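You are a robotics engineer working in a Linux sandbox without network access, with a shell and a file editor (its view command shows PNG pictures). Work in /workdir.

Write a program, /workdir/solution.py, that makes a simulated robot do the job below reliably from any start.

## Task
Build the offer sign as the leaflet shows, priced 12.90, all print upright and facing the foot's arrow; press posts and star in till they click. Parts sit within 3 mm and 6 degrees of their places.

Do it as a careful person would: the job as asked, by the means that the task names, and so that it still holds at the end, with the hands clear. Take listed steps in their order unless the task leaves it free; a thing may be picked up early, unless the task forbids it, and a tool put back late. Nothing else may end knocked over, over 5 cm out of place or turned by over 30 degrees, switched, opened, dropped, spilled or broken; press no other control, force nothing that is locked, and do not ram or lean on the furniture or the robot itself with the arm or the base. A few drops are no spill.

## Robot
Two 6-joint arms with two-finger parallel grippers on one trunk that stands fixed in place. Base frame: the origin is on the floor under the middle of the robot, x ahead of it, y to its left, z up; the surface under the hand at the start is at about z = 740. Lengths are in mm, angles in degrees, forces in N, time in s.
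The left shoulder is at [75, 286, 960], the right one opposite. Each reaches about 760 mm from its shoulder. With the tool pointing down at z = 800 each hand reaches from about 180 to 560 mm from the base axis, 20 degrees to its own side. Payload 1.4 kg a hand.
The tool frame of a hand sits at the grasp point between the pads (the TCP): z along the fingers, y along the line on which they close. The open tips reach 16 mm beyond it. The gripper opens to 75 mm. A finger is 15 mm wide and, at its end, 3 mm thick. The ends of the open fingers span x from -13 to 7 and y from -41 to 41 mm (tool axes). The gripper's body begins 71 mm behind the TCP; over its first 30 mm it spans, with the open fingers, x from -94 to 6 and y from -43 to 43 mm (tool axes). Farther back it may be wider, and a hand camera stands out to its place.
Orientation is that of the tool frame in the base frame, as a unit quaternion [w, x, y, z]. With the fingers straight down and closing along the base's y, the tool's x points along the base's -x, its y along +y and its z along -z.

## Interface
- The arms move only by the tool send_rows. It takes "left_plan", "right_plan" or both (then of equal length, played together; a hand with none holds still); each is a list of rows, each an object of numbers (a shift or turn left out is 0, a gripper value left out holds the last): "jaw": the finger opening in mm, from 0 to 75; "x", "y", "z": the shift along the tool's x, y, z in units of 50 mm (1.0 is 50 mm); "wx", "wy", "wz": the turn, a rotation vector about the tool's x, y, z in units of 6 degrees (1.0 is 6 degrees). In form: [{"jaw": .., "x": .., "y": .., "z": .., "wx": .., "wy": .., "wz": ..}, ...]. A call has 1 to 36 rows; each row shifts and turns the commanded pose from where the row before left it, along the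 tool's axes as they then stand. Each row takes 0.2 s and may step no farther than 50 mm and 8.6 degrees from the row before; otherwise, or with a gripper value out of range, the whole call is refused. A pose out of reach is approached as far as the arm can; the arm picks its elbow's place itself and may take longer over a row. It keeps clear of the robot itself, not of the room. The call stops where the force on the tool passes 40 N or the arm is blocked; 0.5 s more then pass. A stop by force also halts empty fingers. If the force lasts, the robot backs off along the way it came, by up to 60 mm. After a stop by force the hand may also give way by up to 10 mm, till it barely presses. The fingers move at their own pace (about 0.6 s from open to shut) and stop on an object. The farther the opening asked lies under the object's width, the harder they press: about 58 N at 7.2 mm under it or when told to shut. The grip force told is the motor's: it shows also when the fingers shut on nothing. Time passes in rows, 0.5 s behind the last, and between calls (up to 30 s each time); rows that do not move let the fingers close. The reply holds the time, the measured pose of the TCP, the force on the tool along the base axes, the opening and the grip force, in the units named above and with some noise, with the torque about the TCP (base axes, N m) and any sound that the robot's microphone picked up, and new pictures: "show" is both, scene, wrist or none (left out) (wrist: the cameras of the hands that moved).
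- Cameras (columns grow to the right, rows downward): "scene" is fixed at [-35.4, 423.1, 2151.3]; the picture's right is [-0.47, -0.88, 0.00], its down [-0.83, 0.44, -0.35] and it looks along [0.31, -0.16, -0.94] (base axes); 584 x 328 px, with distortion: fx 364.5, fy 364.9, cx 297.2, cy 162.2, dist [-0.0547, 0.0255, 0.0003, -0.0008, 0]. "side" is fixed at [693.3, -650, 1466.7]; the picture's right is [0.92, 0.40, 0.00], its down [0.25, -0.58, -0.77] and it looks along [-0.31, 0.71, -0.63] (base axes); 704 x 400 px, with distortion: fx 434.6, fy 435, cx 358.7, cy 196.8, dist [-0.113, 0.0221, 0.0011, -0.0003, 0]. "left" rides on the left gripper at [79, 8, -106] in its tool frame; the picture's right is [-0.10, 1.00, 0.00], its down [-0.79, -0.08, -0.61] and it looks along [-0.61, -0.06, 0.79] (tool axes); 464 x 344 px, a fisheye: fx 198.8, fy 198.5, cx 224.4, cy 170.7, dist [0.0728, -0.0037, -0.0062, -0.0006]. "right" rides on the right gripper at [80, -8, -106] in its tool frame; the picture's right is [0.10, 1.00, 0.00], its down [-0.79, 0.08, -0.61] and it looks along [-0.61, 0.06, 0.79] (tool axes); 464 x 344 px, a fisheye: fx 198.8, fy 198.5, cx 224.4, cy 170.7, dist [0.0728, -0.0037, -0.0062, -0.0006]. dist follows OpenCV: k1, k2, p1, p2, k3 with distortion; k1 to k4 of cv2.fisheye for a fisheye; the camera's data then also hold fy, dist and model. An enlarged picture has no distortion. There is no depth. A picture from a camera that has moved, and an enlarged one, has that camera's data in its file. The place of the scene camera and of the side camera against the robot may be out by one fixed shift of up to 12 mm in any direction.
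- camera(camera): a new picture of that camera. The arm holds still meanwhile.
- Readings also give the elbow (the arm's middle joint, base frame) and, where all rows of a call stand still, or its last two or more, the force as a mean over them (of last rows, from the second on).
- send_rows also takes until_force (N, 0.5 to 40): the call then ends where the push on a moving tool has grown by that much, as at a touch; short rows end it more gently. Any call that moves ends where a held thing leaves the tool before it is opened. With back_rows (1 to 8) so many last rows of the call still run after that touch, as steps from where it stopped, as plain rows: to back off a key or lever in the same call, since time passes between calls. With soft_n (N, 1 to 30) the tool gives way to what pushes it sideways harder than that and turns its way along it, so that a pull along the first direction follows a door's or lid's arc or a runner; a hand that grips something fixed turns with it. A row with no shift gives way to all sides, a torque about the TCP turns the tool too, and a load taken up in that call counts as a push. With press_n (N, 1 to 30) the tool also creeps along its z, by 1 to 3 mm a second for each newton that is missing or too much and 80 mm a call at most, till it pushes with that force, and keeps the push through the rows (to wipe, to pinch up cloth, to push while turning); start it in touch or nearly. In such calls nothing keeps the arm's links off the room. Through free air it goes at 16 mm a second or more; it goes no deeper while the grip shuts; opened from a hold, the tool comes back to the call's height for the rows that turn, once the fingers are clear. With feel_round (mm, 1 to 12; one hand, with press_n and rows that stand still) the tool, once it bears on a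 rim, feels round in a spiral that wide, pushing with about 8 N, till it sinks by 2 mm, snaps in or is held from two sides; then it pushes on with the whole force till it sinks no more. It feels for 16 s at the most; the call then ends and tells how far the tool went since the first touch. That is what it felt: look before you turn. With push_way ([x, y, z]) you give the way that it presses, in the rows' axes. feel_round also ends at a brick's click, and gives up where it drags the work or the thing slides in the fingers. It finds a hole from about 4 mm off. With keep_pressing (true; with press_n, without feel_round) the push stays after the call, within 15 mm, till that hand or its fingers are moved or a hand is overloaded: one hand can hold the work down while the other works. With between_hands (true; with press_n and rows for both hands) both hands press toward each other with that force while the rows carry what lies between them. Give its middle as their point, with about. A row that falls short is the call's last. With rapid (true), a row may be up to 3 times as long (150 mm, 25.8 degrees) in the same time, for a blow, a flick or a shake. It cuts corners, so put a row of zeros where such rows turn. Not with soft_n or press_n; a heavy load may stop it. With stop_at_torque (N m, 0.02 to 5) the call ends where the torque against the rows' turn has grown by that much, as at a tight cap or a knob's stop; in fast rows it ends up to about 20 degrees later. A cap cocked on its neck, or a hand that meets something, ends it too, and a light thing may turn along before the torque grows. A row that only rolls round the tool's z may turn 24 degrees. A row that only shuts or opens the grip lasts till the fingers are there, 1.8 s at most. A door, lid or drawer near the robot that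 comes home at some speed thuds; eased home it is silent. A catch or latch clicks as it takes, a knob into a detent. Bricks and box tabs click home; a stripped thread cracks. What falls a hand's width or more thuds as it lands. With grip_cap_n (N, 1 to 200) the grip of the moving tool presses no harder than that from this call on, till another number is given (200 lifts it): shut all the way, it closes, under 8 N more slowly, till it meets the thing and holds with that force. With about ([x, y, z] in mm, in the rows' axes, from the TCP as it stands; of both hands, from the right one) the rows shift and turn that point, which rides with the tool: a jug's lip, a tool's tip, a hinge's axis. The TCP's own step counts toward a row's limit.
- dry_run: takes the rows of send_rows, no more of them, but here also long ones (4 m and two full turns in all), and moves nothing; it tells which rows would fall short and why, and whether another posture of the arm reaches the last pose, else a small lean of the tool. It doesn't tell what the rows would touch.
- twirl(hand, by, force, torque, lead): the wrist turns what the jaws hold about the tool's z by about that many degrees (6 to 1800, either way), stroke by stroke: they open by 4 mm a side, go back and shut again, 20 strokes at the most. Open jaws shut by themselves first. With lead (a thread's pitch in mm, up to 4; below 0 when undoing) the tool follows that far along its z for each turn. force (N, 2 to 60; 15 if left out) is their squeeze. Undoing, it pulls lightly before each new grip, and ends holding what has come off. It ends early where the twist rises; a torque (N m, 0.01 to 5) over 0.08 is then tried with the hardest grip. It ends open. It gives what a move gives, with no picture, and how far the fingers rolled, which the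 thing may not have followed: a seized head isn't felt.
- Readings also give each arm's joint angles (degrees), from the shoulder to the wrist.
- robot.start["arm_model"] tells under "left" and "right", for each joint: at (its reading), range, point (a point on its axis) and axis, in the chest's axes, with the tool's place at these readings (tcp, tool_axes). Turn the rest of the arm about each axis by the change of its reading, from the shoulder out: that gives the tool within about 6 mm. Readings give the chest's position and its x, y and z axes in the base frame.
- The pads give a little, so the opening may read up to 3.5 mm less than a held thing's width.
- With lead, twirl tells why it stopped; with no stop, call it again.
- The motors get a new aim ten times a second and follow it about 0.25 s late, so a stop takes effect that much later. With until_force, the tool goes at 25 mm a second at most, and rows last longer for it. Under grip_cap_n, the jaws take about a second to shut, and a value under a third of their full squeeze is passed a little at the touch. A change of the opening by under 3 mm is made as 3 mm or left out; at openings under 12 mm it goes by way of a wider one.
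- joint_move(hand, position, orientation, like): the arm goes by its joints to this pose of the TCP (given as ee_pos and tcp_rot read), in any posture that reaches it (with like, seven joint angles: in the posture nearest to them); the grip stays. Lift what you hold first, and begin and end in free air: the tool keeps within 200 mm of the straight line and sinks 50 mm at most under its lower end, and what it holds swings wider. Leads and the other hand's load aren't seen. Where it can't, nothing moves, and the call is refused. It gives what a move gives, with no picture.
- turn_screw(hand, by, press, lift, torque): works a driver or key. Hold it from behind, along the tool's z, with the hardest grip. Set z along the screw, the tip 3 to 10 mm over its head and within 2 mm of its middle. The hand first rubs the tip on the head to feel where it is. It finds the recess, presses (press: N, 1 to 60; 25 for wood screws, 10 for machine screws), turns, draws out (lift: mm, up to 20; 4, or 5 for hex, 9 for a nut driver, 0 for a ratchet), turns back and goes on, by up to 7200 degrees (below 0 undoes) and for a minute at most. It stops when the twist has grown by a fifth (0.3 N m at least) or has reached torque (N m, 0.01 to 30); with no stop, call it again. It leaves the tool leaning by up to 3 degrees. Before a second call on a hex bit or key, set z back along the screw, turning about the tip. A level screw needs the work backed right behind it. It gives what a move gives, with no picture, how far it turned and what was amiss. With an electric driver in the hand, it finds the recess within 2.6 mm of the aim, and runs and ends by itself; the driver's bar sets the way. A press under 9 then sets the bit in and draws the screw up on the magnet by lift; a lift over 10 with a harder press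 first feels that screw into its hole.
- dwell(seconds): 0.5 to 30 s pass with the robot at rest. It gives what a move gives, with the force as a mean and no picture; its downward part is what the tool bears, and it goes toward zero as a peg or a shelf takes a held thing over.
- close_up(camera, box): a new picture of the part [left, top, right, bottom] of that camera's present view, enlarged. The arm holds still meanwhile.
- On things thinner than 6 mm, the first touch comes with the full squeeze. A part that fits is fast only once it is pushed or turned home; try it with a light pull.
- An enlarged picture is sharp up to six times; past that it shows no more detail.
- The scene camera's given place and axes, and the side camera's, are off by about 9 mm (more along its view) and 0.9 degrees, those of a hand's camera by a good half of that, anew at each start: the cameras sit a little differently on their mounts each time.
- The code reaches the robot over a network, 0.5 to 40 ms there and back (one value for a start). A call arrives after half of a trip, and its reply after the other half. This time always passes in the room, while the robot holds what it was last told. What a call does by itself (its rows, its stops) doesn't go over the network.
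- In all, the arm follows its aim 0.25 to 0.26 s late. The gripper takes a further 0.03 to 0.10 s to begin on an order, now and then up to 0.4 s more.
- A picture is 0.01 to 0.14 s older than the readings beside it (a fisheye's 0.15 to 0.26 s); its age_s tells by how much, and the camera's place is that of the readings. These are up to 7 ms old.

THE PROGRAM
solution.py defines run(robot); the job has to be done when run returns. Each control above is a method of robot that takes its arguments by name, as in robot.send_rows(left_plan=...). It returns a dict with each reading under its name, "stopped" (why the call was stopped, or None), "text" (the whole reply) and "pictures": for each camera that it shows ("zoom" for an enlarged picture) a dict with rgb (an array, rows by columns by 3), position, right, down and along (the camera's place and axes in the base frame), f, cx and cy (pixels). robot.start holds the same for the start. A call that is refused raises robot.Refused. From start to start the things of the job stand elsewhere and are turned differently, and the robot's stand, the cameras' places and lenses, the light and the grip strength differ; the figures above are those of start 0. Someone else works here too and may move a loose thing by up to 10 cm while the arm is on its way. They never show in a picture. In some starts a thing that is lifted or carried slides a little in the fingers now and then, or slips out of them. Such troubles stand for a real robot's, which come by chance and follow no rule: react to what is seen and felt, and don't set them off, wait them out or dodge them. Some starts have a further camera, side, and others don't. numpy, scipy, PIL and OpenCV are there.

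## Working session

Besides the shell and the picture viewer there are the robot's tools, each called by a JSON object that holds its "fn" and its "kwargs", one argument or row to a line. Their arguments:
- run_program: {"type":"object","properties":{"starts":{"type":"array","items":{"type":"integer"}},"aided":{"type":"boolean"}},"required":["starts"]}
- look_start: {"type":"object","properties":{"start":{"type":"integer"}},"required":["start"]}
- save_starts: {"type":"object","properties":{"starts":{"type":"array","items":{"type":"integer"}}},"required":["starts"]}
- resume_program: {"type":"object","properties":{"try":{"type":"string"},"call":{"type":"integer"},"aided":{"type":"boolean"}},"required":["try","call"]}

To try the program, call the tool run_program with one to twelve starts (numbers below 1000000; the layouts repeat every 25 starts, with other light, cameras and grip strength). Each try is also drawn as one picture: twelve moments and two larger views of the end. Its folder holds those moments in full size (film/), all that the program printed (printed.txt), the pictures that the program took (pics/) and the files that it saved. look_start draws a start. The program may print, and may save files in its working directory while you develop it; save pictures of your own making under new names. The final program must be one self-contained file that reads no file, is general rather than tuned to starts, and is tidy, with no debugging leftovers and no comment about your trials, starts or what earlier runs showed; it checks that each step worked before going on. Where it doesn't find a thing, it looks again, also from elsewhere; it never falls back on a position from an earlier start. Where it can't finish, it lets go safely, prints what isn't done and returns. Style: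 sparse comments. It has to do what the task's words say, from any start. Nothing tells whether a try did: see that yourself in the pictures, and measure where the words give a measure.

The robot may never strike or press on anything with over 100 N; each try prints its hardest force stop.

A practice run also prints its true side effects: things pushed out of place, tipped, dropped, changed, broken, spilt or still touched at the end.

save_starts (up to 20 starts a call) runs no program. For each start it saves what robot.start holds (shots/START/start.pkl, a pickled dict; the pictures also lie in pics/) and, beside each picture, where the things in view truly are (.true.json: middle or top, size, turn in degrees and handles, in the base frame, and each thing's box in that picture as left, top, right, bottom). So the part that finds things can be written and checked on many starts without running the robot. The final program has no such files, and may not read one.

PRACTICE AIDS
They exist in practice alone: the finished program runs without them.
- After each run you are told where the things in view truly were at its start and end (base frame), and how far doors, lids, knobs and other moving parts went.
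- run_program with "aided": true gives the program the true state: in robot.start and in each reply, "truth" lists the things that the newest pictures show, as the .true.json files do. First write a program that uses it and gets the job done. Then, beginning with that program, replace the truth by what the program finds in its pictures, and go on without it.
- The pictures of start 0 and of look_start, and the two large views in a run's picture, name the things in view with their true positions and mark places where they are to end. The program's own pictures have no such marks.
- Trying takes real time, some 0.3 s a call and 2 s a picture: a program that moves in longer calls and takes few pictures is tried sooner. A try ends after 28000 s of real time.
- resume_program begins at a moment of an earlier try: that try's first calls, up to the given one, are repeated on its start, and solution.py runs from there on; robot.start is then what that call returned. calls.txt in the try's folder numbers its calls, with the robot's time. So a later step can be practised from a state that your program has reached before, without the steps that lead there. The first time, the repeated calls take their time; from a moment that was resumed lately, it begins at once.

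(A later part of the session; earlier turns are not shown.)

View /workdir/v/m.png

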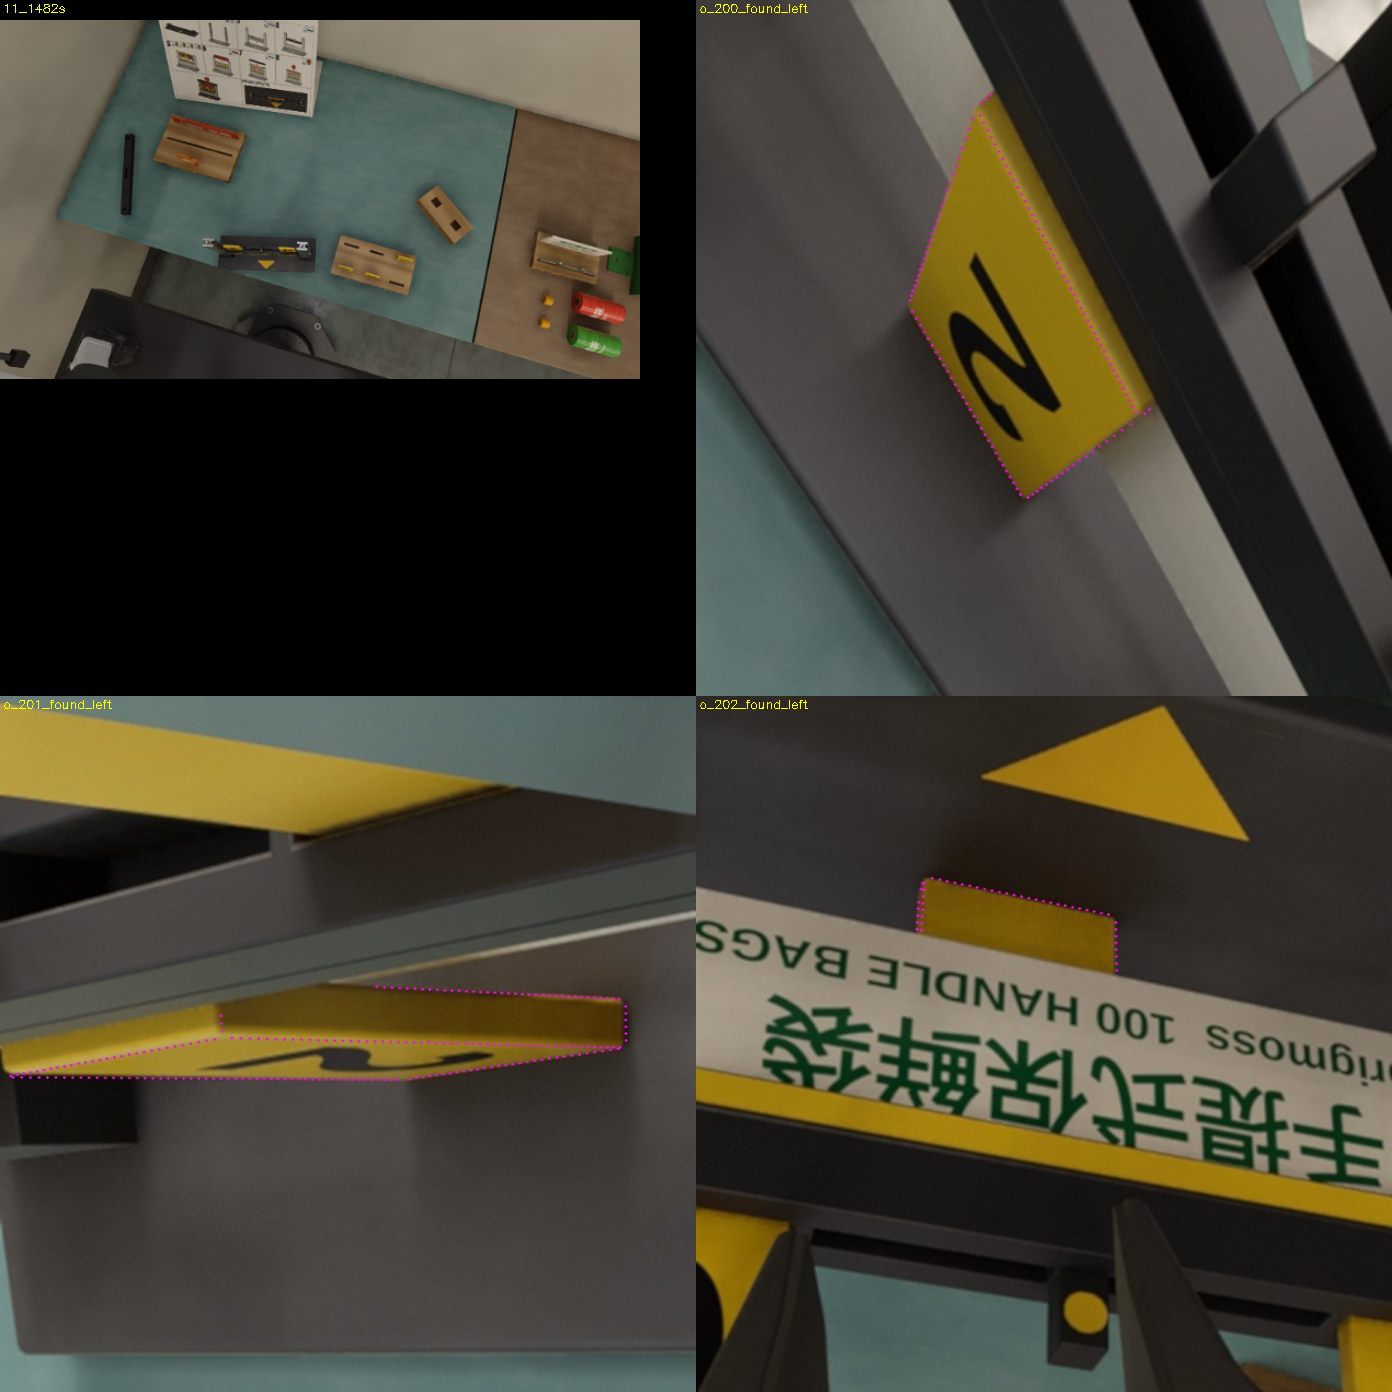

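```bash
cd /workdir; cat src/i_build.py
```

```text
# ---------------------------------------------------------------- the job

TRIES = 7
IN_HAND, SLIP = np.array([1.5, 0.25, 1.5, 0.3, 1.0, 0.3]), np.array([2.5, 0.1, 2.5, 0.1, 2, 0.1])


class Builder(Stock):
    def look(self, eyes, points, *subjects, guesses=(), doubt=None, least=0.25, tag=''):
        """Fits what these cameras see round the points, provided that each group of subjects is there.

        guesses: other places to try for the first subject; doubt: makes it less sure unless it has the least support at once."""
        jobs, thing = [(self.picture(eye, points), self.things) for eye in eyes], subjects[0][0]
        before = thing.local
        for tries, least in ((500, least), (2500, 0.25)):
            trials = []
            for k, thing.local in enumerate((before, *guesses)):
                fit = self.fit(jobs, tries)
                lost = [group[0] for group in subjects if fit.support(*group) < least or fit.weakest(*group) < 0.12]
                if not lost:
                    trials.append((fit.evidence(thing) - 0.3 * fit.state @ fit.state - 4 * (k > 0), fit, fit.state))
                if not guesses: trace(fit, tag)
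                fit.undo()
            if trials:
                _, fit, state = max(trials, key=lambda trial: trial[0])
                fit.move(state)
                if guesses: trace(fit, tag); log('    guesses', np.array([t[0] for t in trials]))
                return fit.accept()
            thing.local = before
            if guesses: trace(fit, tag + '_lost')
            for arm in eyes:
                self.belief.loosen(arm.hand, 2 * PLAY)
            if doubt:
                doubt()
        raise Trouble(f'the {lost[0].name} is not where it was')

    def shake(self, step, sigmas, keep=1.0):
        """Allows for a part's play between the pads."""
        grip = step.way.grip
        self.belief.loosen(step.part, in_axes(grip, sigmas), keep, apply(inv(step.part.local), PAD))

    def precarious(self, step):
        """Whether a part that is held has slid to the fingertips, or has swung round."""
        hold = inv(step.part.local)
        return not pinches(step.part.shape, hold @ shift(z=-3)) or norm(delta(step.way.grip, hold)[3:]) > 15

    def check_grip(self, step, eyes, points, *subjects, tag=''):
        """Looks how a part sits in the hand, as it may have slid."""
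        part, arm = step.part, step.way.arm
        if arm.opening < 2:
            raise Trouble(f'the {part.name} has slipped out')
        down = -arm.hand.pose[2, :3] * [1, 0, 1]
        slides = [slid * down for slid in range(8, 70, 8)] + [slid * EX for slid in (-24, -12, 12, 24) if slid * down[0] > -6]
        guesses = [M for M in (shift(*d) @ part.local for d in slides) if pinches(part.shape, inv(M) @ shift(z=6))]

        def doubt():
            guesses.extend([turn(y=swing, about=PAD) @ M for M in [part.local] + guesses[:8] for swing in (-30, -15, 15, 30)])
            self.shake(step, 2 * SLIP)

        self.shake(step, SLIP)
        self.look(eyes, np.r_[points, outline(part), outline(part) - 20 * EZ], [part], *subjects,
                  guesses=guesses, doubt=doubt, least=0.4, tag=tag)
        log('in hand', delta(inv(step.way.grip), part.local))

    def grasp(self, arm, thing, grip, width, sideways=False):
        """Shuts the hand on a thing, at a pose given in the thing's axes."""
        def goal(back=0):
            return backed(thing.pose @ grip, back, sideways)

        def doubt():
            self.belief.loosen(thing, 3 * (SEATED if thing.parent or thing in self.fallen else LOOSE))

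        slack = thing is self.star and thing.parent in self.blocks  # it may lean far to either side
        leans = [self.homes[thing][1] @ turn(x=lean, about=6 * EZ) for lean in (-9, 0, 9) if slack]
        if self.other(arm).held is not thing:
            self.park(self.other(arm))
        self.travel(arm, arm.nearest(clear_of(thing, goal(), 40, sideways)), jaw=width + SPARE + 20 * slack)
        self.belief.loosen(thing, WOBBLE * {NAME: 1, HEADER: 1, TILE: 1, STAR: 3}.get(thing.shape, 0))
        self.look([arm], around(apply(goal(), PAD), 110), self.family([f for f in thing.chain() if f in self.things][-1]), tag='near')
        self.glide(arm, goal(24), rest=3)
        self.look([arm], around(apply(goal(), PAD), 50), [thing], guesses=leans, doubt=doubt, least=0.4, tag='close')
        self.settle(arm, goal(24), 2.5, PAD, 3)
        self.glide(arm, goal(), 6, free=False)
        if self.settle(arm, goal(), 1.2, PAD, 3) > 4:
            self.settle(arm, goal(), 3, PAD, 4)
        log('grasp miss', delta(goal(), arm.hand.pose))
        self.touched = thing
        arm.hold(3, jaw=0)
        log('shut', arm.opening, delta(goal(), arm.hand.pose))
        if not -2.7 < arm.opening - width < 3.5:
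            raise Trouble(f'the {thing.name} is not between the fingers')

    def release(self, arm, thing, extra, sideways):
        """Opens the fingers and draws them off the thing that they are on."""
        arm.weight = 0.0
        arm.relax()
        G = arm.hand.pose
        if arm.held.parent is arm.hand:
            arm.held.attach(None)
        arm.held = None
        arm.hold(3, jaw=min(arm.opening + extra, 75))
        self.settle(arm, G, 3, PAD, 2)
        goal = clear_of(thing, G, 30, sideways)
        self.glide(arm, goal, 8, free=False, rest=2)
        self.settle(arm, goal, 6, PAD, 3)

    def leave(self, arm, handle=None):
        """Lets go of a thing that lies on the table."""
        thing, pivot = arm.held, apply(inv(arm.held.local), PAD)
        try:
            self.release(arm, handle.thing if handle else thing, SPARE, bool(handle and handle.sideways))
        finally:
            if thing.parent is None:
                thing.local = laid(thing.shape, thing.pose)
                self.belief.loosen(thing, in_axes(inv(thing.pose), (5, 5, 0, 0, 0, 3)), 0, pivot)
        self.glide(arm, shift(z=40) @ arm.hand.pose, rest=3)
        self.look([arm], outline(*self.family(thing)), self.family(thing), tag='left')
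        log(thing.name, 'at', planar(thing.pose), truths().get('sign foot', [{}])[0].get('centre'))

    def drag(self, arm, handle, path, friction):
        """Slides the foot or a block along a path."""
        thing = handle.thing.chain()[-1]
        self.grasp(arm, handle.thing, handle.grip, handle.width, handle.sideways)
        thing.attach(arm.hand)
        arm.held = thing
        for attempt in range(3):
            path = path if attempt == 0 else slide(planar(thing.pose), planar(path[-1]))
            q = arm.posture(path @ inv(thing.local))
            strains = np.array([sliding_strain(arm, *a, friction) for a in zip(q, path, path[1:])])
            arm.bear(0.7 * strains[0], 4, 0)
            arm.play(q[1:], (1 + GIVE) * strains, 2)
            arm.relax()
            log('drag', planar(thing.pose), planar(path[-1]), 'tilt %.1f z %.1f' % (tilt_of(thing.pose), thing.pose[2, 3]), arm.force)
            if effort(planar(thing.pose), planar(path[-1])) < 8:
                break
        self.leave(arm, handle)

    def slide_block(self, step, goal):
        """Slides a block by a part that stands in it."""
        part, block, options = step.part, step.part.parent, []
        path, things = slide(planar(block.pose), planar(goal)), self.without(*self.family(block))
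        for arm in self.arms:
            for merit, take, grip in zip(*step.takes(self, arm, self.without(part)), step.kind.grips):
                q = arm.posture(path @ part.local @ take)
                merit += ease(room(q).min()) + leeway(self.clearance(arm, q, 30, things=things, alone=True).min())
                handle = Handle(part, take, part.local @ take, width_in(grip, step.kind.size), step.sideways, 1)
                options.append((merit - 0.1 * slant(grip) - 0.1 * apply(grip, PAD)[2], arm, handle))
        merit, arm, handle = max(options, key=lambda option: option[0])
        log('== slide', block.name, 'by', part.name, planar(goal) - planar(block.pose), arm.side, merit)
        if np.isfinite(merit):
            self.drag(arm, handle, path, BLOCK_FRICTION)

    def place_block(self, step):
        """Draws a block nearer if this part in it is out of reach, and puts it back before its last part leaves."""
        def reach():
            return max(step.takes(self, arm, self.without(step.part))[0].max() for arm in self.arms)

        block = step.part.parent
        here, others = block.local, [other for other in self.undone() if other.part.parent is block and other is not step]
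        for _ in range(2 if block in self.drawn and not others else 0):
            away = effort(planar(block.local), planar(self.drawn[block]))
            if away > 28:
                self.slide_block(step, blend(self.drawn[block], block.local, 8 / away))
        if others and reach() < -3:
            distances, options = ground(self.without(block), self.table, 0), []
            for distance in range(0, 100, 10):
                block.local = here @ shift(y=-distance)
                if distance and ground_gaps(block.pose, block.shape, distances) < 10:
                    break
                options.append((min(reach(), 5) + 5 * (distance == 0), block.local))
            block.local, goal = here, max(options, key=lambda option: option[0])[1]
            if not np.allclose(goal, here):
                self.drawn.setdefault(block, here)
                self.slide_block(others[-1], goal)

    def place_foot(self):
        """Slides the foot to where the steps that are left can be done."""
        foot = self.foot
        loose = [self.rail] * (self.rail.parent is None and self.rail not in self.fallen)
        things = self.without(*self.family(foot), *loose)
        for _ in range(7):
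            holds = handles(self, foot, [post for post in self.posts if post in self.fast])
            outlook = Outlook(self, loose)
            path = outlook.better_path(holds, things)
            log('foot goal', None if path is None else planar(path[-1]))
            if loose:
                self.clear_way(foot.pose[None] if path is None else path)
            if path is None:
                break
            arm, handle, count = best_stroke(self, path, holds, things + loose)
            if arm is None:
                raise Trouble('the foot is out of reach')
            log('stroke', arm.side, count, len(path), handle.thing.name, 'w%.2f' % handle.worth)
            self.drag(arm, handle, path[:count], FOOT_FRICTION)
        outlook = Outlook(self, [])
        outlook.total(outlook.exact, foot.pose[None], np.zeros(1))

    def clear_way(self, path):
        """Lays the rail aside if it is in the way of the foot or of the work round it."""
        rail, step = self.rail, self.steps[-2]
        swept, last = ([Frame('foot', M, FOOT) for M in poses] for poses in (path[::-2], path[-1:]))
        distances = np.minimum(ground(swept, self.table, 99), ground(last, self.table, 99) - 20)
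        sign = [Frame(f.name, path[-1] @ shift(z=-TABLE) @ f.pose, f.shape) for f in step.built]
        if ground_gaps(rail.pose, RAIL, distances) > 12 and all(step.takes(self, arm, sign)[0].max() >= min(
                step.takes(self, arm, [])[0].max() - 2, 8) for arm in self.arms):
            return
        places = flats(np.array(list(itertools.product(range(220, 700, 20), range(-500, 560, 20), range(0, 360, 20)))))
        gap = ground_gaps(places, RAIL, np.minimum(distances - 5, ground(self.without(rail), self.table, 0)))
        places, gap = places[gap > 15], gap[gap > 15]
        options = []
        for arm in [arm for arm in self.arms if not arm.held]:
            taking, takes = step.takes(self, arm, self.without(rail))
            for k in np.argsort(-taking)[:3]:
                grip = step.kind.grips[k]
                q = arm.posture(np.stack([places @ grip, shift(z=40) @ places @ grip], axis=1))
                merit = taking[k] + ease(room(q).min(1)) + np.minimum(gap, 60) / 8 - 0.2 * slant(grip)
                merit -= np.abs(q[:, 0] - arm.posture(rail.pose @ takes[k])).sum(1) / 100
                for i in np.argsort(-merit)[:20]:
                    space = self.clearance(arm, q[i], 40, things=self.without(rail) + sign, alone=True).min()
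                    options.append(Way(merit[i] + leeway(space / 2), arm, k, takes[k], grip, places[i], None, 0))
        way = max(options, key=lambda way: way.merit, default=None)
        if way is None or not np.isfinite(way.merit):
            raise Trouble('there is no room to lay the rail aside')
        log('rail to', planar(way.seat), way.arm.side, way.merit)
        self.pick(step, way)
        self.travel(way.arm, way.arm.posture(shift(z=25) @ way.seat @ inv(rail.local)))
        self.check_grip(step, [way.arm], outline(rail), tag='aside')
        self.glide(way.arm, shift(z=-3) @ way.seat @ inv(rail.local), 6, free=False)
        self.leave(way.arm)

    def lose(self, part):
        part.attach(None)
        self.things = self.without(part)
        self.fallen.add(part)

    def pick(self, step, way):
        """Takes a part from where it is, be it from the other hand."""
        part, (_, arm, _, take, grip, *_) = step.part, way
        giver = self.other(arm)
        try:
            self.grasp(arm, part, take, width_in(grip, step.kind.size), step.sideways or way.seat is None)
        except Trouble:
            step.misses += 1
            if step.misses > 1 and giver.held is not part:
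                self.lose(part)
            raise
        rise = 45 if room(arm.posture(shift(z=45) @ arm.hand.pose)) > 0 else step.rise
        top, off = part.pose[2, 3] + rise, delta(take, inv(part.pose) @ arm.hand.pose) * [1, 0, 1, 0, 1, 0]
        step.way, part.parent, part.local, arm.held = way, arm.hand, inv(grip @ nudge(off)), part
        self.shake(step, IN_HAND, keep=0)
        if giver.held is part:
            arm.weight = step.kind.weight
            self.release(giver, part, SPARE, True)
            return self.check_grip(step, self.arms, outline(part), tag='passed')
        if step.entered:
            return
        arm.weight, upright = step.kind.weight, arm.hand.pose
        arm.bear(0, 2, 0)
        for _ in range(3):
            self.glide(arm, shift(z=rise) @ upright, 6, free=False, rest=3)
            log('lifted', arm.opening)
            self.check_grip(step, [arm], outline(part), tag='held')
            if part.pose[2, 3] > top - 9:
                return
            rise += top - part.pose[2, 3]
        raise Trouble(f'the {part.name} does not come up')

    def choose(self, step):
        offers = {arm: step.takes(self, arm, self.without(step.part)) for arm in self.arms if arm.held in (None, step.part)}
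        way = step.best(self, self.foot.pose, offers, self.without(step.part, *self.family(self.foot)))
        if way:  # dev
            p = apply(way.grip, PAD)  # dev
            log("==", step.part.name, way.arm.side, 'm%.0f x%.0f z%.0f yaw%.0f p%.0f r%.0f s%.0f' % (way.merit, p[0], p[2], np.degrees(np.arctan2(-way.grip[0, 1], way.grip[1, 1])), np.degrees(np.arccos(-way.grip[2, 2])), norm(delta(way.take, way.grip)[3:]), way.short), way.corner)
        return way

    def host(self, step):
        """What a part goes into, and its seat in that thing's axes."""
        host = self.cassette if step.kind is TILE_KIND else self.rail if step.kind is STAR_KIND else self.foot
        return host, inv(self.seats.get(host, np.eye(4))) @ step.way.seat

    def mouth(self, step):
        """The part's pose as its end is level with the mouth that it enters."""
        host, seat = self.host(step)
        return host.pose @ seat @ shift(z=step.depth)

    def over(self, step, height, aside=1.0, lean=1.0, twist=0.0, x=0.0):
        """The hand's pose that holds the part over its mouth."""
        swing = shift(x) @ turn(z=twist, about=step.corner())
        return self.mouth(step) @ swing @ leaned(step.kind, step.way.corner, height, aside, lean) @ inv(step.part.local)

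    def tip(self, step):
        """How far the leading corner is beyond the two walls that it is to meet, and how deep in the mouth."""
        signs = step.way.corner
        return (apply(inv(self.mouth(step)) @ step.part.pose, step.corner()) - step.corner()) * np.r_[signs + (signs == 0), -1]

    def depth(self, step):
        return -delta(self.mouth(step), step.part.pose)[2]

    def watch(self, step):
        """Brings the other hand's camera to bear on the mouth; tells the cameras that see it and the points to look at."""
        arm, watcher = step.way.arm, self.other(step.way.arm)
        half = np.maximum(step.part.shape.boxes[0][1] * [1, 1, 0], 18) + 12
        points = apply(self.mouth(step), half * np.array(list(itertools.product((-1, 1), repeat=3))))
        last = self.over(step, step.way.short - step.depth, 0, 0)
        busy = arm.posture(np.array([last, backed(last, 60, step.sideways), self.over(step, 0)]))
        side = arm.hand.pose[:3, 1] * [1, 1, 0]
        return [arm] + [watcher] * self.face(watcher, points, [side + 0.55 * EZ, -side + 0.55 * EZ], busy), points

    def hover(self, step, eyes, points, height, tolerance):
        """Brings the part's leading corner to a place over the mouth, by sight."""
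        arm, part = step.way.arm, step.part
        for _ in range(3):
            tip = apply(part.local, step.corner())
            self.glide(arm, self.over(step, height), 5, free=False)
            self.settle(arm, self.over(step, height), tolerance / 2, tip, 5)
            arm.hold(2)
            before = self.tip(step)  # dev
            self.look(eyes, np.r_[points, around(apply(arm.hand.pose, tip), 10)], [part],
                      doubt=lambda: self.shake(step, 2 * SLIP), least=0.4, tag='mouth')
            off = apply(arm.hand.pose, tip) - apply(self.over(step, height), tip)
            log('hover', height, 'seen', self.tip(step) - before, 'at', self.tip(step), 'hand', delta(inv(step.way.grip), part.local))
            if norm(off[:2]) < tolerance:
                break

    def guide(self, step, *stages):
        """Leads the part through stages: rows, height, share of the way aside and of the lean, twist, pull to each wall, push down."""
        arm, M = step.way.arm, self.mouth(step)
        rows = np.concatenate([np.linspace(a[1:], b[1:], b[0] + 1)[1:] for a, b in zip(stages, stages[1:])])
        G = np.array([self.over(step, *row[:4]) for row in rows])
        q, tip = arm.posture(G), spread(G @ step.part.local, step.corner()[None] * rows[-1, 2])[:, 0]
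        forces = np.c_[rows[:, 4:6] * step.way.corner, -rows[:, 6]] @ M[:3, :3].T
        arm.play(q, arm.strain(forces, tip, q=q))
        log('  guide', *['%g' % v for v in stages[-1][1:]], self.tip(step), delta(M, step.part.pose)[3:])
        return self.tip(step)

    def enter(self, step):
        """Sets the leading corner into the mouth, draws it to the walls and stands the part up; tells if it went in."""
        above = (0, 6, 1, 1, 0, 0, 0, 0)
        if not step.kind.lean[1]:
            tip = self.guide(step, above, (6, -5, 1, 1, 0, 0, 0, 0), (5, -5, 0, 1, 0, 0.8, 0, 0), (8, -8, 0, 0, 0, 0.8, 0, 1))
            return self.depth(step) > 4.5 and np.abs(tip[:2]).max() < 5
        stage, pull = (2, -3, 1, 1, 0, 0, 0, 1.5), np.array([1.0, 1.0])
        tip = self.guide(step, above, (6, -3, 1, 1, 0, 0, 0, 0), stage)
        for _ in range(3):
            if tip[2] < -3 or tip[:2].max() > 4 or np.any(tip[:2] + step.kind.aside < (-8 if step.sideways else -4)):
                return False
            lightly, firmly = (5, -2, 0, 1, 0, *pull, step.push), (3, -6, 0, 1, 0, *pull, 2)
            tip, stage = self.guide(step, stage, lightly, firmly), firmly
            if tip[2] > 3:
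                break
            pull += 0.8 * (tip[:2] < 0)
        if np.abs(tip[:2]).max() > 4.5:
            return False
        tip = self.guide(step, stage, (8, -7, 0, 0, 0, 0.8, 0.8, 2.5))
        for twist in (2, -2):
            if tip[2] < 5:
                tip = self.guide(step, *[(4, -8, 0, 0, t, 0.6, 0.6, 2) for t in (0, twist, 0)])
        return tip[2] > 5 and np.abs(tip[:2]).max() < 5

    def insert(self, step):
        """Carries the part to its mouth and starts it in; tells the cameras that watch, or none if it needs a new grip."""
        arm, (x, height) = step.way.arm, step.lane[0]
        self.travel(arm, arm.nearest(self.over(step, height, x=x)))
        eyes, points = self.watch(step)
        for attempt in range(4):
            self.check_grip(step, eyes, points, self.family(self.foot), tag='hover')
            if self.precarious(step):
                return []
            if len(step.lane) > 1:
                for x, height in step.lane[attempt > 0:]:
                    self.glide(arm, self.over(step, height, x=x), 5, free=False)
                    self.settle(arm, self.over(step, height, x=x), 2, tries=3)
                self.hover(step, eyes, points, height - 4, 2)
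            self.hover(step, eyes, points, 6, 1.5)
            if self.enter(step):
                return eyes
            if self.tip(step)[:2].max() > 2:  # it rode up over a wall
                step.push = min(step.push + 0.7, 2.4)
            arm.relax()
            self.glide(arm, shift(z=20) @ arm.hand.pose, 5, free=False, rest=3)
        raise Trouble(f'the {step.part.name} does not go in')

    def lower(self, step):
        """Takes the part down as far as the hand can, and presses it till it clicks if it is to."""
        arm, part, short = step.way.arm, step.part, step.way.short
        start, end = -self.depth(step), short - step.depth
        self.guide(step, (0, start, 0, 0, 0, 0, 0, 1), (3 + int(abs(end - start) / 6), end, 0, 0, 0, 0, 0, 0.5),
                   (3, end, 0, 0, 0, 0, 0, 0 if short else 3))
        for force in (8, 13, 17, 20, 23, 26) if step.kind.clicks else ():
            most = arm.strength(arm.q, part.pose[:3, 3])
            strain = arm.strain(-min(force, most) * EZ, part.pose[:3, 3])
            if part in self.fast or most < force - 2 or arm.stand_gap(arm.q + strain)[0] < -5:
                break
            arm.bear(strain, 3, 2)
            step.pressed += force == 23
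            log('press', force, strain, part in self.fast, 'most %.0f' % most)
        if step.pressed > 1 and part not in self.fast:
            self.tug(step)

    def tug(self, step):
        """Tries with a light pull whether a part is fast that was not heard to click."""
        arm = step.way.arm
        arm.relax()
        before = self.depth(step)
        arm.bear(arm.strain(6 * EZ, step.part.pose[:3, 3]), 3, 3)
        log('tug', before, self.depth(step))
        if self.depth(step) > before - 4:
            self.fast.add(step.part)
        arm.bear(arm.strain(-3 * EZ, step.part.pose[:3, 3]), 4, 2)

    def let_go(self, step):
        part, (host, _) = step.part, self.host(step)
        step.entered, step.allowed = True, np.all(step.seats == step.way.seat, axis=(1, 2))
        self.seats[part] = step.way.seat
        try:
            self.release(step.way.arm, part, 12, step.sideways)
        finally:
            if part.parent is None:
                part.attach(host)
                self.belief.loosen(part, SEATED, keep=0)

    def seated(self, step, eyes):
        """Looks whether a part that was let go has come down on its seat."""
        part, (_, seat) = step.part, self.host(step)
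        guesses = [seat @ shift(z=z) for z in np.arange(delta(seat, part.local)[2], 2, -5)] * (part not in self.fast)
        part.local = seat
        self.belief.loosen(part, SEATED / 8 if part in self.fast else SEATED + [0, 0, 0.7, 0, 0, 0] + WOBBLE * (part.shape is TILE), keep=0)
        self.look(eyes, outline(part), [part], guesses=guesses, doubt=lambda: self.belief.loosen(part, 4 * SEATED), tag='seated')
        off = delta(self.foot.pose @ step.way.seat, part.pose)
        log('seated', off, delta(seat, part.local))
        return part in self.fast if step.kind.clicks else min(off[2], delta(seat, part.local)[2] + 1) < 2.5 and norm(off[3:]) < 5.5
```

```bash
cd /workdir; sed -n 255,290p src/g_plan.py; cat src/h_job.py
```

```text
    def nearest(self, hold):
        """The number of the grip that is most like this one, and how far off it is."""
        off = [norm(delta(known, hold)) for known in self.holds]
        return int(np.argmin(off)), min(off)

    def lift(self, arms):
        """The best way to take the part up from where it lies, or None."""
        cell, part, options = self.cell, self.step.part, []
        things = cell.without(part)
        for arm in arms:
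            G = part.pose @ self.holds
            q = arm.posture(np.stack([G, G @ shift(z=-40), shift(z=25) @ G], axis=1))
            merit = ease(room(q).min(1) + 1) + self.sound + np.maximum(self.values[arm], -90) / 3 - 0.05 * slant(G)
            for k in np.flatnonzero(np.isfinite(merit)):
                backs, opening = np.arange(0, 13.0), self.widths[k] + SPARE
                free = hand_gaps(many(lambda back: G[k] @ shift(z=-back), backs), opening, things) > -0.3
                back = backs[free.argmax()]
                if free.any() and pinches(part.shape, self.holds[k] @ shift(z=-back)):
                    lifted = arm.posture(G[k] @ shift(z=-back - 6))
                    gap = cell.clearance(arm, np.r_[[lifted], q[k, 1:]], opening, things=things, alone=True).min()
                    take = self.holds[k] @ shift(z=2.5 - back if back else 0)  # down till the tips touch
                    options.append(Way(merit[k] + leeway(gap) - 0.3 * back, arm, k, take, take, None, None, 0))
        best = max(options, key=lambda way: way.merit, default=None)
        return best if best and np.isfinite(best.merit) else None

    def meeting(self, giver):
        """The giver's posture and the other hand's way for the best hand-over, or None."""
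        cell, part, taker = self.cell, self.step.part, self.cell.other(giver)
        balls = hand_beads(round(giver.opening) + SPARE)
        balls = np.concatenate([np.c_[apply(inv(part.local) @ shift(z=-back), balls[:, :3]), balls[:, 3]] for back in (0, 25, 50)])
        value = self.passes(balls) + self.values[taker]
        ks, q = np.argsort(-value)[:40], cell.stations(giver)
        H = giver.links(q)[-1]
        G = (H @ part.local)[:, None] @ self.holds[ks]
        Q = taker.posture(np.stack([G, G @ shift(z=-60)], axis=2))
        q = np.stack([q, giver.posture(H @ shift(z=-50))], axis=1)
# ---------------------------------------------------------------- keeping track of the things

PRICE = '1290'
NAME_Z, CASSETTE_Z, HEADER_Z, RAIL_Z = 34.0, 76.0, 152.0, SOCKET_FLOOR + POST_TOP
POCKET_FLOOR, SLOT_FLOOR = CASSETTE_Z + 8, RAIL_Z + 6
SURVEY = np.array([[-4, -9, 106, 63, 0, 0], [-30, 14, 72, 74, 14, 55], [-8, 3, 89, 72, -18, -58], [-36, 14, 80, 50, 0, -3]])
BANDS = ((-520, -60), (-150, 300), (200, 720))
UNKNOWN = Frame('unknown', shift(z=TABLE), Shape().block(180, 900, -600, 700, 0, 215))
LOOSE, SEATED = np.array([1, 1, 0, 0, 0, 0.3]), np.array([0.4, 0.4, 0.3, 0.8, 0.5, 0.4])
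WOBBLE = np.array([0, 0, 0, 1.5, 0, 0])  # of a plate in its slot


class Stock(Cell):
    def __init__(self, robot):
        super().__init__(robot)
        self.leaflet, self.foot = Frame('leaflet', np.eye(4), LEAFLET), Frame('foot', np.eye(4), FOOT)
        self.rail, self.cassette = Frame('top rail', np.eye(4), RAIL), Frame('price cassette', np.eye(4), CASSETTE)
        slats, tiles, posts = self.blocks = [Frame(name + ' block', np.eye(4), shape) for name, shape in
                                             (('slat', SLAT_BLOCK), ('tile', TILE_BLOCK), ('post', POST_BLOCK))]
        self.name, self.header, self.star = [Frame(name, shift(0, y, 8), shape, slats) for name, y, shape in
                                             (('name slat', 0, NAME), ('header slat', 55, HEADER), ('star', -55, STAR))]
        self.tiles = [Frame('tile', shift(x, y, 8), TILE, tiles) for y in (-32, 32) for x in (-70, 0, 70)]
        self.posts = [Frame('post', shift(x, 0, 8), POST, posts) for x in (-40, 40)]
        self.missing = [self.leaflet, self.foot, *self.blocks, self.rail, self.cassette,
                        self.name, self.header, self.star, *self.tiles, *self.posts]
        for part in self.missing[7:]:
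            self.belief.loosen(part, SEATED)
        self.homes = {part: (part.parent, part.local) for part in self.missing[7:]}
        self.things, self.seats, self.steps, self.fallen = [UNKNOWN], {}, [], set()
        self.drawn = {}  # where blocks stood that have been drawn nearer

    def undone(self):
        return [step for step in self.steps if not step.done or step.kind.clicks and step.part not in self.fast]

    def overview(self):
        for arm in self.arms:
            self.park(arm)
        return [self.picture(self, np.array(list(itertools.product((180, 880), band, (TABLE, TABLE + 60))))) for band in BANDS]

    def panorama(self, arm):
        return self.picture(arm, apply(arm.camera.pose, [(-110, -110, 100), (110, 30, 100)]))

    def search(self, views):
        """Looks in these views for the things that are missing."""
        plan = Plan(views, self.hands())
        for thing in [t for t in self.missing if t.parent is None]:
            family = [t for t in self.missing if thing in t.chain()]
            found = plan.find(family, [t for t in self.without(UNKNOWN) if t.parent is None])
            if found is not None:
                either_way = thing in (self.cassette, self.rail, *self.blocks[1:])
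                thing.local = found @ turn(z=180) if either_way and found[0, 1] < 0 else found
                self.belief.loosen(thing, 40 * LOOSE, keep=0)
                self.things, self.missing = self.things + family, [t for t in self.missing if t not in family]
        if not self.missing:
            self.things = self.without(UNKNOWN)
        fit = self.fit([(view, self.without(UNKNOWN)) for view in views], tries=0)
        fit.accept()
        trace(fit, 'search')

    def register(self, view, tries=1500):
        """Lets the known things in a view tell where its camera is."""
        fit = self.fit([(view, self.without(UNKNOWN))], tries)
        trace(fit, 'tour')
        fit.accept() if fit.support(*self.things) > 0.3 else fit.undo()
        return view

    def tour(self, arm):
        """Views of the table from a hand's camera in several postures, which also show where the hand truly is."""
        for q in SURVEY * arm.mirror:
            if self.route(arm, q):
                self.travel(arm, q)
                yield self.register(self.panorama(arm))
        self.park(arm)

    def seek(self, arm):
        for view in self.tour(arm):
            if self.missing:
                self.search([view])

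    def survey(self):
        views = self.overview()
        self.search(views)
        for arm in self.arms:
            view = self.picture(arm, apply(arm.hand.pose, [(5, 62, -50), (5, -62, -50), (-30, 0, 35)]))
            fit = self.fit([(view, arm.fingers)], 1500)
            trace(fit, 'mount')
            fit.accept()
            self.seek(arm)
        if self.missing:
            raise Trouble('not found: ' + ', '.join(t.name for t in self.missing))
        self.table = Plan(views, self.hands()).table()
        self.walls.local[:2, 3] = np.maximum(GRID[inset(self.table, GRID) > 0].max(0) - 10, self.walls.local[:2, 3])
        log('walls', self.walls.local[:2, 3])

    def take_stock(self):
        """Looks the table over, and searches anew for whatever has been moved."""
        views = self.overview()
        fit = self.fit([(view, self.things) for view in views], tries=0)
        trace(fit, 'stock')
        moved = [t for t in self.things if t.parent is None and fit.weakest(t) < 0.3 and fit.share([t]).sum() > 9]
        self.things, moved = self.without(*self.fallen.intersection(moved)), [t for t in moved if t not in self.fallen]
        if not moved:
            return fit.accept()
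        fit.undo()
        before = {t: planar(t.pose) for t in moved}  # dev
        self.missing = [part for thing in moved for part in self.family(thing)]
        self.things = self.without(*self.missing) + [UNKNOWN]
        try:
            self.search(views)
            for arm in self.arms:
                if self.missing and not arm.held:
                    self.seek(arm)
        finally:
            log('stock', [(t.name, t in self.missing, planar(t.pose) - p) for t, p in before.items()])
            self.fallen.update({self.rail, self.cassette}.intersection(self.missing))
            self.things, self.missing = self.without(UNKNOWN) + [t for t in self.missing if t not in self.fallen], []

    def visit(self, points, *ways):
        """Brings a hand's camera before these points, to see them from about one of these directions; tells which, or None."""
        for arm in sorted(self.arms, key=lambda arm: norm(arm.base[:3, 3] - points.mean(0))):
            self.park(self.other(arm))
            if self.face(arm, points, ways):
                return arm

    def read_tiles(self):
        """Which tile shows which figure."""
        block, figures, points = self.blocks[1], {}, outline(*self.tiles)
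        for way in ((0, -1, 1), (0.5, -1, 1.5), (-0.5, -1, 0.8), (0, 1, 1)):
            arm = self.visit(points, block.pose[:3, :3] @ way)
            if arm:
                view = self.picture(arm, points)
                fit = self.fit([(view, self.family(block))])
                trace(fit, 'tiles')
                fit.accept()
                readings = [(*read_figure(view, tile.pose @ T), tile, T) for tile in self.tiles for T in (np.eye(4), turn(z=180))]
                log('figures', [(r[1], round(r[0], 2)) for r in readings if r[0] > 0.5])
                for match, figure, tile, T in sorted(readings, key=lambda reading: -reading[0]):
                    if match > 0.88 and figure not in figures and tile not in figures.values():
                        figures[figure], tile.local = tile, tile.local @ T
            if set(PRICE) <= set(figures):
                return figures
        raise Trouble('the figures of the price were not all found')

    def list_steps(self, figures):
        def both(x, z):
            return [shift(x, 0, z), shift(x, 0, z) @ turn(z=180)]

        sockets = both(-SOCKET_X, SOCKET_FLOOR) + both(SOCKET_X, SOCKET_FLOOR)
        built = [Frame('foot', flat(0, 0, 0), FOOT)] + [Frame('post', flat(0, 0, 0) @ seat, POST) for seat in sockets[::2]]
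        self.steps = [Step(post, POST_KIND, sockets, SOCKET_TOP, there) for post, there in zip(self.posts, (built[:1], built))]
        listed = [(self.name, SLAT_KIND, [shift(z=NAME_Z)], RAIL_Z, NAME_PRINT),
                  (self.cassette, CASSETTE_KIND, [shift(z=CASSETTE_Z)], RAIL_Z, CASSETTE_STRIPE),
                  *[(figures[PRICE[k]], TILE_KIND, [shift(POCKETS[k], 0, POCKET_FLOOR)], CASSETTE_Z + POCKET_TOP, FIGURES[PRICE[k]])
                    for k in (0, 3, 1, 2)],
                  (self.header, SLAT_KIND, [shift(z=HEADER_Z)], RAIL_Z, HEADER_PRINT),
                  (self.rail, RAIL_KIND, both(0, RAIL_Z), RAIL_Z + 12, RAIL_SLOT),
                  (self.star, STAR_KIND, [shift(z=SLOT_FLOOR)], RAIL_Z + 18, None)]
        for part, kind, seats, mouth, mark in listed:
            self.steps.append(Step(part, kind, seats, mouth, built, mark))
            built = built + [Frame(part.name, flat(0, 0, 0) @ seats[0], part.shape)]
```

```bash
cd /workdir; cat rec.py; cat ex/e8.py; cat src/dbg.py | head -90; grep -n "foot goal\|stroke\|drag\|TROUBLE\|^\[.*==\|foot at" runs/061_start266/log.txt | cut -c1-200 | head -50
```

```text
import sys,glob,json,os
for d in sorted(glob.glob('runs/%s_start*'%sys.argv[1])):
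    calls=open(d+'/calls.txt').read().splitlines(); z=[l.split() for l in calls if 'close_up' in l]
    fs=sorted(glob.glob(d+'/pics/*_zoom.json'),key=lambda f:int(os.path.basename(f).split('_')[0])); out=[]
    for k,f in enumerate(fs):
        if json.load(open(f))['position']==json.load(open(d+'/pics/000_scene.json'))['position']: out.append((int(os.path.basename(f).split('_')[0]),z[k][1] if k<len(z) else '?'))
    print(d,len(calls),len(fs),len(z),out[::3])
FEET={0:(600,-85),1:(463,50),2:(467,113),3:(529,158),4:(549,43),5:(340,16),6:(546,-121),7:(535,142),8:(487,-2),9:(540,65),10:(545,202),11:(421,118),12:(723,-119)}
DROPS={}
RDROPS,RSTEPS=[],11
_insert,_do,_list,_build=Job.insert,Job.do,Job.list_steps,Job.build
def insert(self,step):
    k=self.steps.index(step)
    if k in DBG.get('drops',[]):
        DBG['drops'].remove(k); arm,(x,height)=step.way.arm,step.lane[0]
        arm.resync(); path=self.route(arm,np.clip(arm.posture(self.over(step,height,x=x)),LOW-2,HIGH+2),margin=10)
        Q=np.vstack([arm.q,path]); Q=np.concatenate([np.linspace(a,b,2+int(np.abs(b-a).max())) for a,b in zip(Q,Q[1:])])
        rng=np.random.default_rng(int(DBG['t'])); n=int(len(Q)*rng.uniform(0.2,0.9))
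        arm.follow(Q[1:n+2],rest=2); say('DROP',step.part.name,arm.hand.pose[:3,3])
        arm.hold(3,jaw=arm.opening+8); arm.hold(4); arm.hold(3,jaw=0)
        raise Trouble('dropped on purpose')
    return _insert(self,step)
def do(self,step):
    k=self.steps.index(step)
    if DBG.get('last')!=k: DBG['last']=k; checkpoint(self,'step%d'%k,dict(figs=self.figures))
    return _do(self,step)
def list_steps(self,figures):
    self.figures=figures; _list(self,figures)
    s=min(FEET,key=lambda s:norm(self.foot.pose[:2,3]-FEET[s])); DBG['drops']=list(DROPS.get(s,[])) if 'CKS' not in globals() else []
def build(self):
    try: _build(self)
    except Trouble: raise
    except Exception: say(traceback.format_exc()[-500:]); raise
Job.insert,Job.do,Job.list_steps,Job.build=insert,do,list_steps,build
_run=run
def run(robot):
    if 'CKS' not in globals(): return _run(robot)
    j,e=resumed(robot); DBG['drops']=list(RDROPS); DBG['t']=e['t']; j.figures=e['figs']
    try:
        for _ in range(RSTEPS):
            if j.undone(): j.persist(j.do,j.undone()[0])
        say('DONE')
    except (Trouble,robot.Refused) as e: say('GAVE UP',e)
    except Exception: say(traceback.format_exc()[-400:])
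    j.withdraw()
# ---- development only
import pickle, time, io, base64, zlib, traceback
np.set_printoptions(precision=1,suppress=True,linewidth=200)
def overlay(view,targets,scene,scale=1.5,gap=5):
    e=Edges(view,targets,scene,[],gap)
    im=cv2.resize(view.rgb[:,:,::-1],None,fx=scale,fy=scale,interpolation=cv2.INTER_CUBIC)
    for u in e.uv: cv2.circle(im,tuple(np.rint(((u+.5)*scale-.5)*8).astype(int).tolist()),6,(255,0,255),-1,cv2.LINE_AA,3)
    return im
DBG=dict(n=0,calls=0,t=0,reply=None,truth=None,log=open('log.txt','w'))
def log(*a):
    print(f"[{DBG['calls']} {DBG['t']:.0f}s]",*a,file=DBG['log'],flush=True)
def tilt_of(M): return np.arccos(np.clip(M[2,2],-1,1))/DEG
def say(*a): log(*a); print(f"[{DBG['calls']} {DBG['t']:.0f}s]",*a)
def trace(F,tag=''):
    n=DBG['n']+1
    for v,t in F.jobs:
        DBG['n']+=1; cv2.imwrite(f"o_{DBG['n']:03d}_{tag}_{v.camera.name}.jpg",overlay(v,t,F.scene),[1,88])
    seen=[t for t in dict.fromkeys(F.targets) if F.targets.count(t)>=10]
    log(f'  fit#{n}',tag,'d%.1f'%norm(F.state),' '.join('%s %.0f/%.0f'%(t.name[:4]+t.name[4:].partition(' ')[2][:1],100*F.support(t),100*F.weakest(t)) for t in seen))
_call=Cell.call
def call(self,name,**a):
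    r=_call(self,name,**a); DBG['calls']+=1; DBG['t']=r.get('time_s',DBG['t']); DBG['reply']=r
    if r.get('truth'): DBG['truth']=r['truth']
    extra=[l[:250] for l in r['text'].splitlines() if l.strip() and 'allow a turn' not in l and not l.startswith(('time_s','left_','right_','chest','picture','zoom','head pan','stops so far','stopped in'))] if name!='close_up' else []
    if r['stopped'] or extra: log('   !',name,r['stopped'],extra)
    return r
Cell.call=call
def truths():
    T={}
    for t in DBG['truth'] or []: T.setdefault(t['name'],[]).append(t)
    return T
def _globals():
    return {k:v for k,v in globals().items() if isinstance(v,(type,Shape,Kind,Frame,Print)) and (not isinstance(v,type) or v.__module__==Frame.__module__)}
def checkpoint(job,tag,extra=None):
    ids={id(v):k for k,v in _globals().items()}; ids[id(job.robot)]='robot'; ids[id(FINGERS[0])]='F0'; ids[id(FINGERS[1])]='F1'; ids.update({id(s):'L%d'%k for k,s in enumerate(LIMBS)})
    class P(pickle.Pickler):
        def persistent_id(s,o):
            if isinstance(o,np.ndarray) and o.dtype==np.uint8 and o.ndim==3: return 'rgb %d %d'%o.shape[:2]
            return ids.get(id(o))
    b=io.BytesIO(); steps=job.steps; job.steps=[]
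    P(b).dump((job,dict(extra or {},t=DBG['t'],st=[{k:getattr(s,k) for k in ('part','way','entered','pressed','misses','done','allowed')} for s in steps]),DBG['calls']))
    job.steps=steps
    open(f"ck_{DBG['calls']:04d}_{tag}.b64",'w').write(base64.b64encode(zlib.compress(b.getvalue())).decode())
def restore(robot,text):
    G=_globals(); G.update(robot=robot,F0=FINGERS[0],F1=FINGERS[1],L0=LIMBS[0],L1=LIMBS[1],L2=LIMBS[2])
    class U(pickle.Unpickler):
        def persistent_load(s,k): return np.zeros([int(v) for v in k.split()[1:]]+[3],np.uint8) if k.startswith('rgb ') else G[k]
    job,extra,DBG['calls']=U(io.BytesIO(zlib.decompress(base64.b64decode(text)))).load()
    return job,extra

def snap(j,tag):
    eyes,points=DBG['eyes']; e=eyes[-1]
    v=j.picture(e,points); DBG['n']+=1; cv2.imwrite(f"o_{DBG['n']:03d}_{tag}_{e.side}.jpg",overlay(v,j.things,j.things+j.hands()),[1,88])

def rectify(j,eyes,part):
    v=j.picture(eyes[-1],outline(part)); P=np.concatenate(part.shape.corners); lo,hi=P.min(0)-6,P.max(0)+6; k=7 if hi[0]<60 else 5
    sg=np.sign(apply(inv(part.pose),v.camera.pose[:3,3])[1])
    x,z=np.meshgrid(np.arange(lo[0],hi[0],1/k),np.arange(hi[2],lo[2],-1/k)); y=sg*(2.5 if hi[0]<60 else 9)
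    im=sample(v.rgb,v.project(apply(part.pose,np.dstack([x,0*x+y,z])))[0])[:,:,::-1].copy()
    for e in part.shape.edges:
        if abs(e[:,1]-y).max()<.1: cv2.line(im,*[(int((p[0]-lo[0])*k),int((hi[2]-p[2])*k)) for p in e],(255,0,255),1)
    cv2.imwrite('rect_%s.png'%part.name.split()[-1],im)

_glide=Cell.glide
def glide(self,arm,G,*a,**k):
    _glide(self,arm,G,*a,**k); d=apply(arm.hand.pose,PAD)-apply(G,PAD)
    if norm(d)>7: log('   glide miss',arm.side,d,'want',arm.posture(G),'q',arm.q,'lead',arm.lead(),'bias',arm.bias)
Cell.glide=glide
_seated=Job.seated
def seated(self,step,eyes):
    r=_seated(self,step,eyes)
    if DBG.get('rect') and step.part.name in DBG['rect']: rectify(self,eyes,step.part)
    return r
Job.seated=seated

def keep(j,hull,tag):
    DBG['k']=DBG.get('k',0)+1; ims=[]
    for v,m in hull.sights[-(3 if tag=='near' else 11):]:
        im=cv2.resize(v.rgb,(232,232))[:,:,::-1].astype(float); im[...,2]+=120*np.maximum(cv2.resize(m[...,0],(232,232)),0); im[...,0]+=90*(cv2.resize(m[...,0],(232,232))==0); ims.append(im.clip(0,255).astype(np.uint8))
    ims+=[0*ims[0]]*(-len(ims)%6); cv2.imwrite(f"h_{DBG['k']:02d}_{tag}.jpg",np.vstack([np.hstack(ims[k:k+6]) for k in range(0,len(ims),6)]))
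    checkpoint(j,'hull%02d'%DBG['k'],dict(figs=j.figures,shape=hull.shape,views=[(cv2.imencode('.jpg',v.rgb,[1,95])[1].tobytes(),v.f,v.centre,v.camera.pose) for v,m in hull.sights],truth=DBG['truth']))

24:[64 130s] foot goal [365.   67.5 -80. ]
39:[88 200s] stroke left 33 33 foot w1.09
44:[102 225s] drag [373.9  59.5 -73.1] [365.   67.5 -80. ] tilt 3.3 z 746.6 [ 1.5 -0.4 -1.9]
45:[106 231s] drag [369.5  64.9 -76.6] [365.   67.5 -80. ] tilt 1.5 z 743.3 [ 1.4 -1.7 -1.1]
46:[110 237s] drag [369.4  64.8 -76.6] [365.   67.5 -80. ] tilt 1.3 z 742.6 [ 3.1 -2.7  0.6]
48:[116 244s] foot at [370.2  64.4 -76.2] [371.0, 70.0, 757.0]
49:[116 244s] foot goal None
50:[116 244s] == post right m24 x0 z120 yaw180 p45 r0 s0 [-1. -1.]
75:[161 349s] == post right m22 x0 z95 yaw180 p58 r0 s0 [-1.  1.]
108:[228 444s] == post left m25 x0 z145 yaw-0 p0 r0 s0 [1. 1.]
120:[253 500s] == name slat left m13 x-40 z32 yaw-0 p10 r6 s42 [-1.  0.]
141:[295 571s] == price cassette left m22 x-30 z14 yaw-0 p10 r0 s18 [-1.  0.]
160:[327 631s] == tile right m24 x7 z58 yaw180 p25 r0 s0 [-1. -1.]
182:[372 704s] == tile right m23 x-7 z59 yaw180 p12 r0 s0 [ 1. -1.]
204:[416 772s] == tile right m23 x7 z59 yaw180 p12 r0 s0 [ 1. -1.]
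214:[433 804s] TROUBLE the right arm was stopped: stopped in row 17 (right hand): the held thing left the tool; the commanded pose is now the measured one 
231:[491 918s] TROUBLE no hand can get at the tile 
248:[544 1021s] TROUBLE no hand can get at the tile 
265:[597 1124s] TROUBLE no hand can get at the tile 
282:[649 1252s] TROUBLE no hand can get at the tile 
299:[704 1370s] TROUBLE no hand can get at the tile 
316:[757 1474s] TROUBLE no hand can get at the tile 
```

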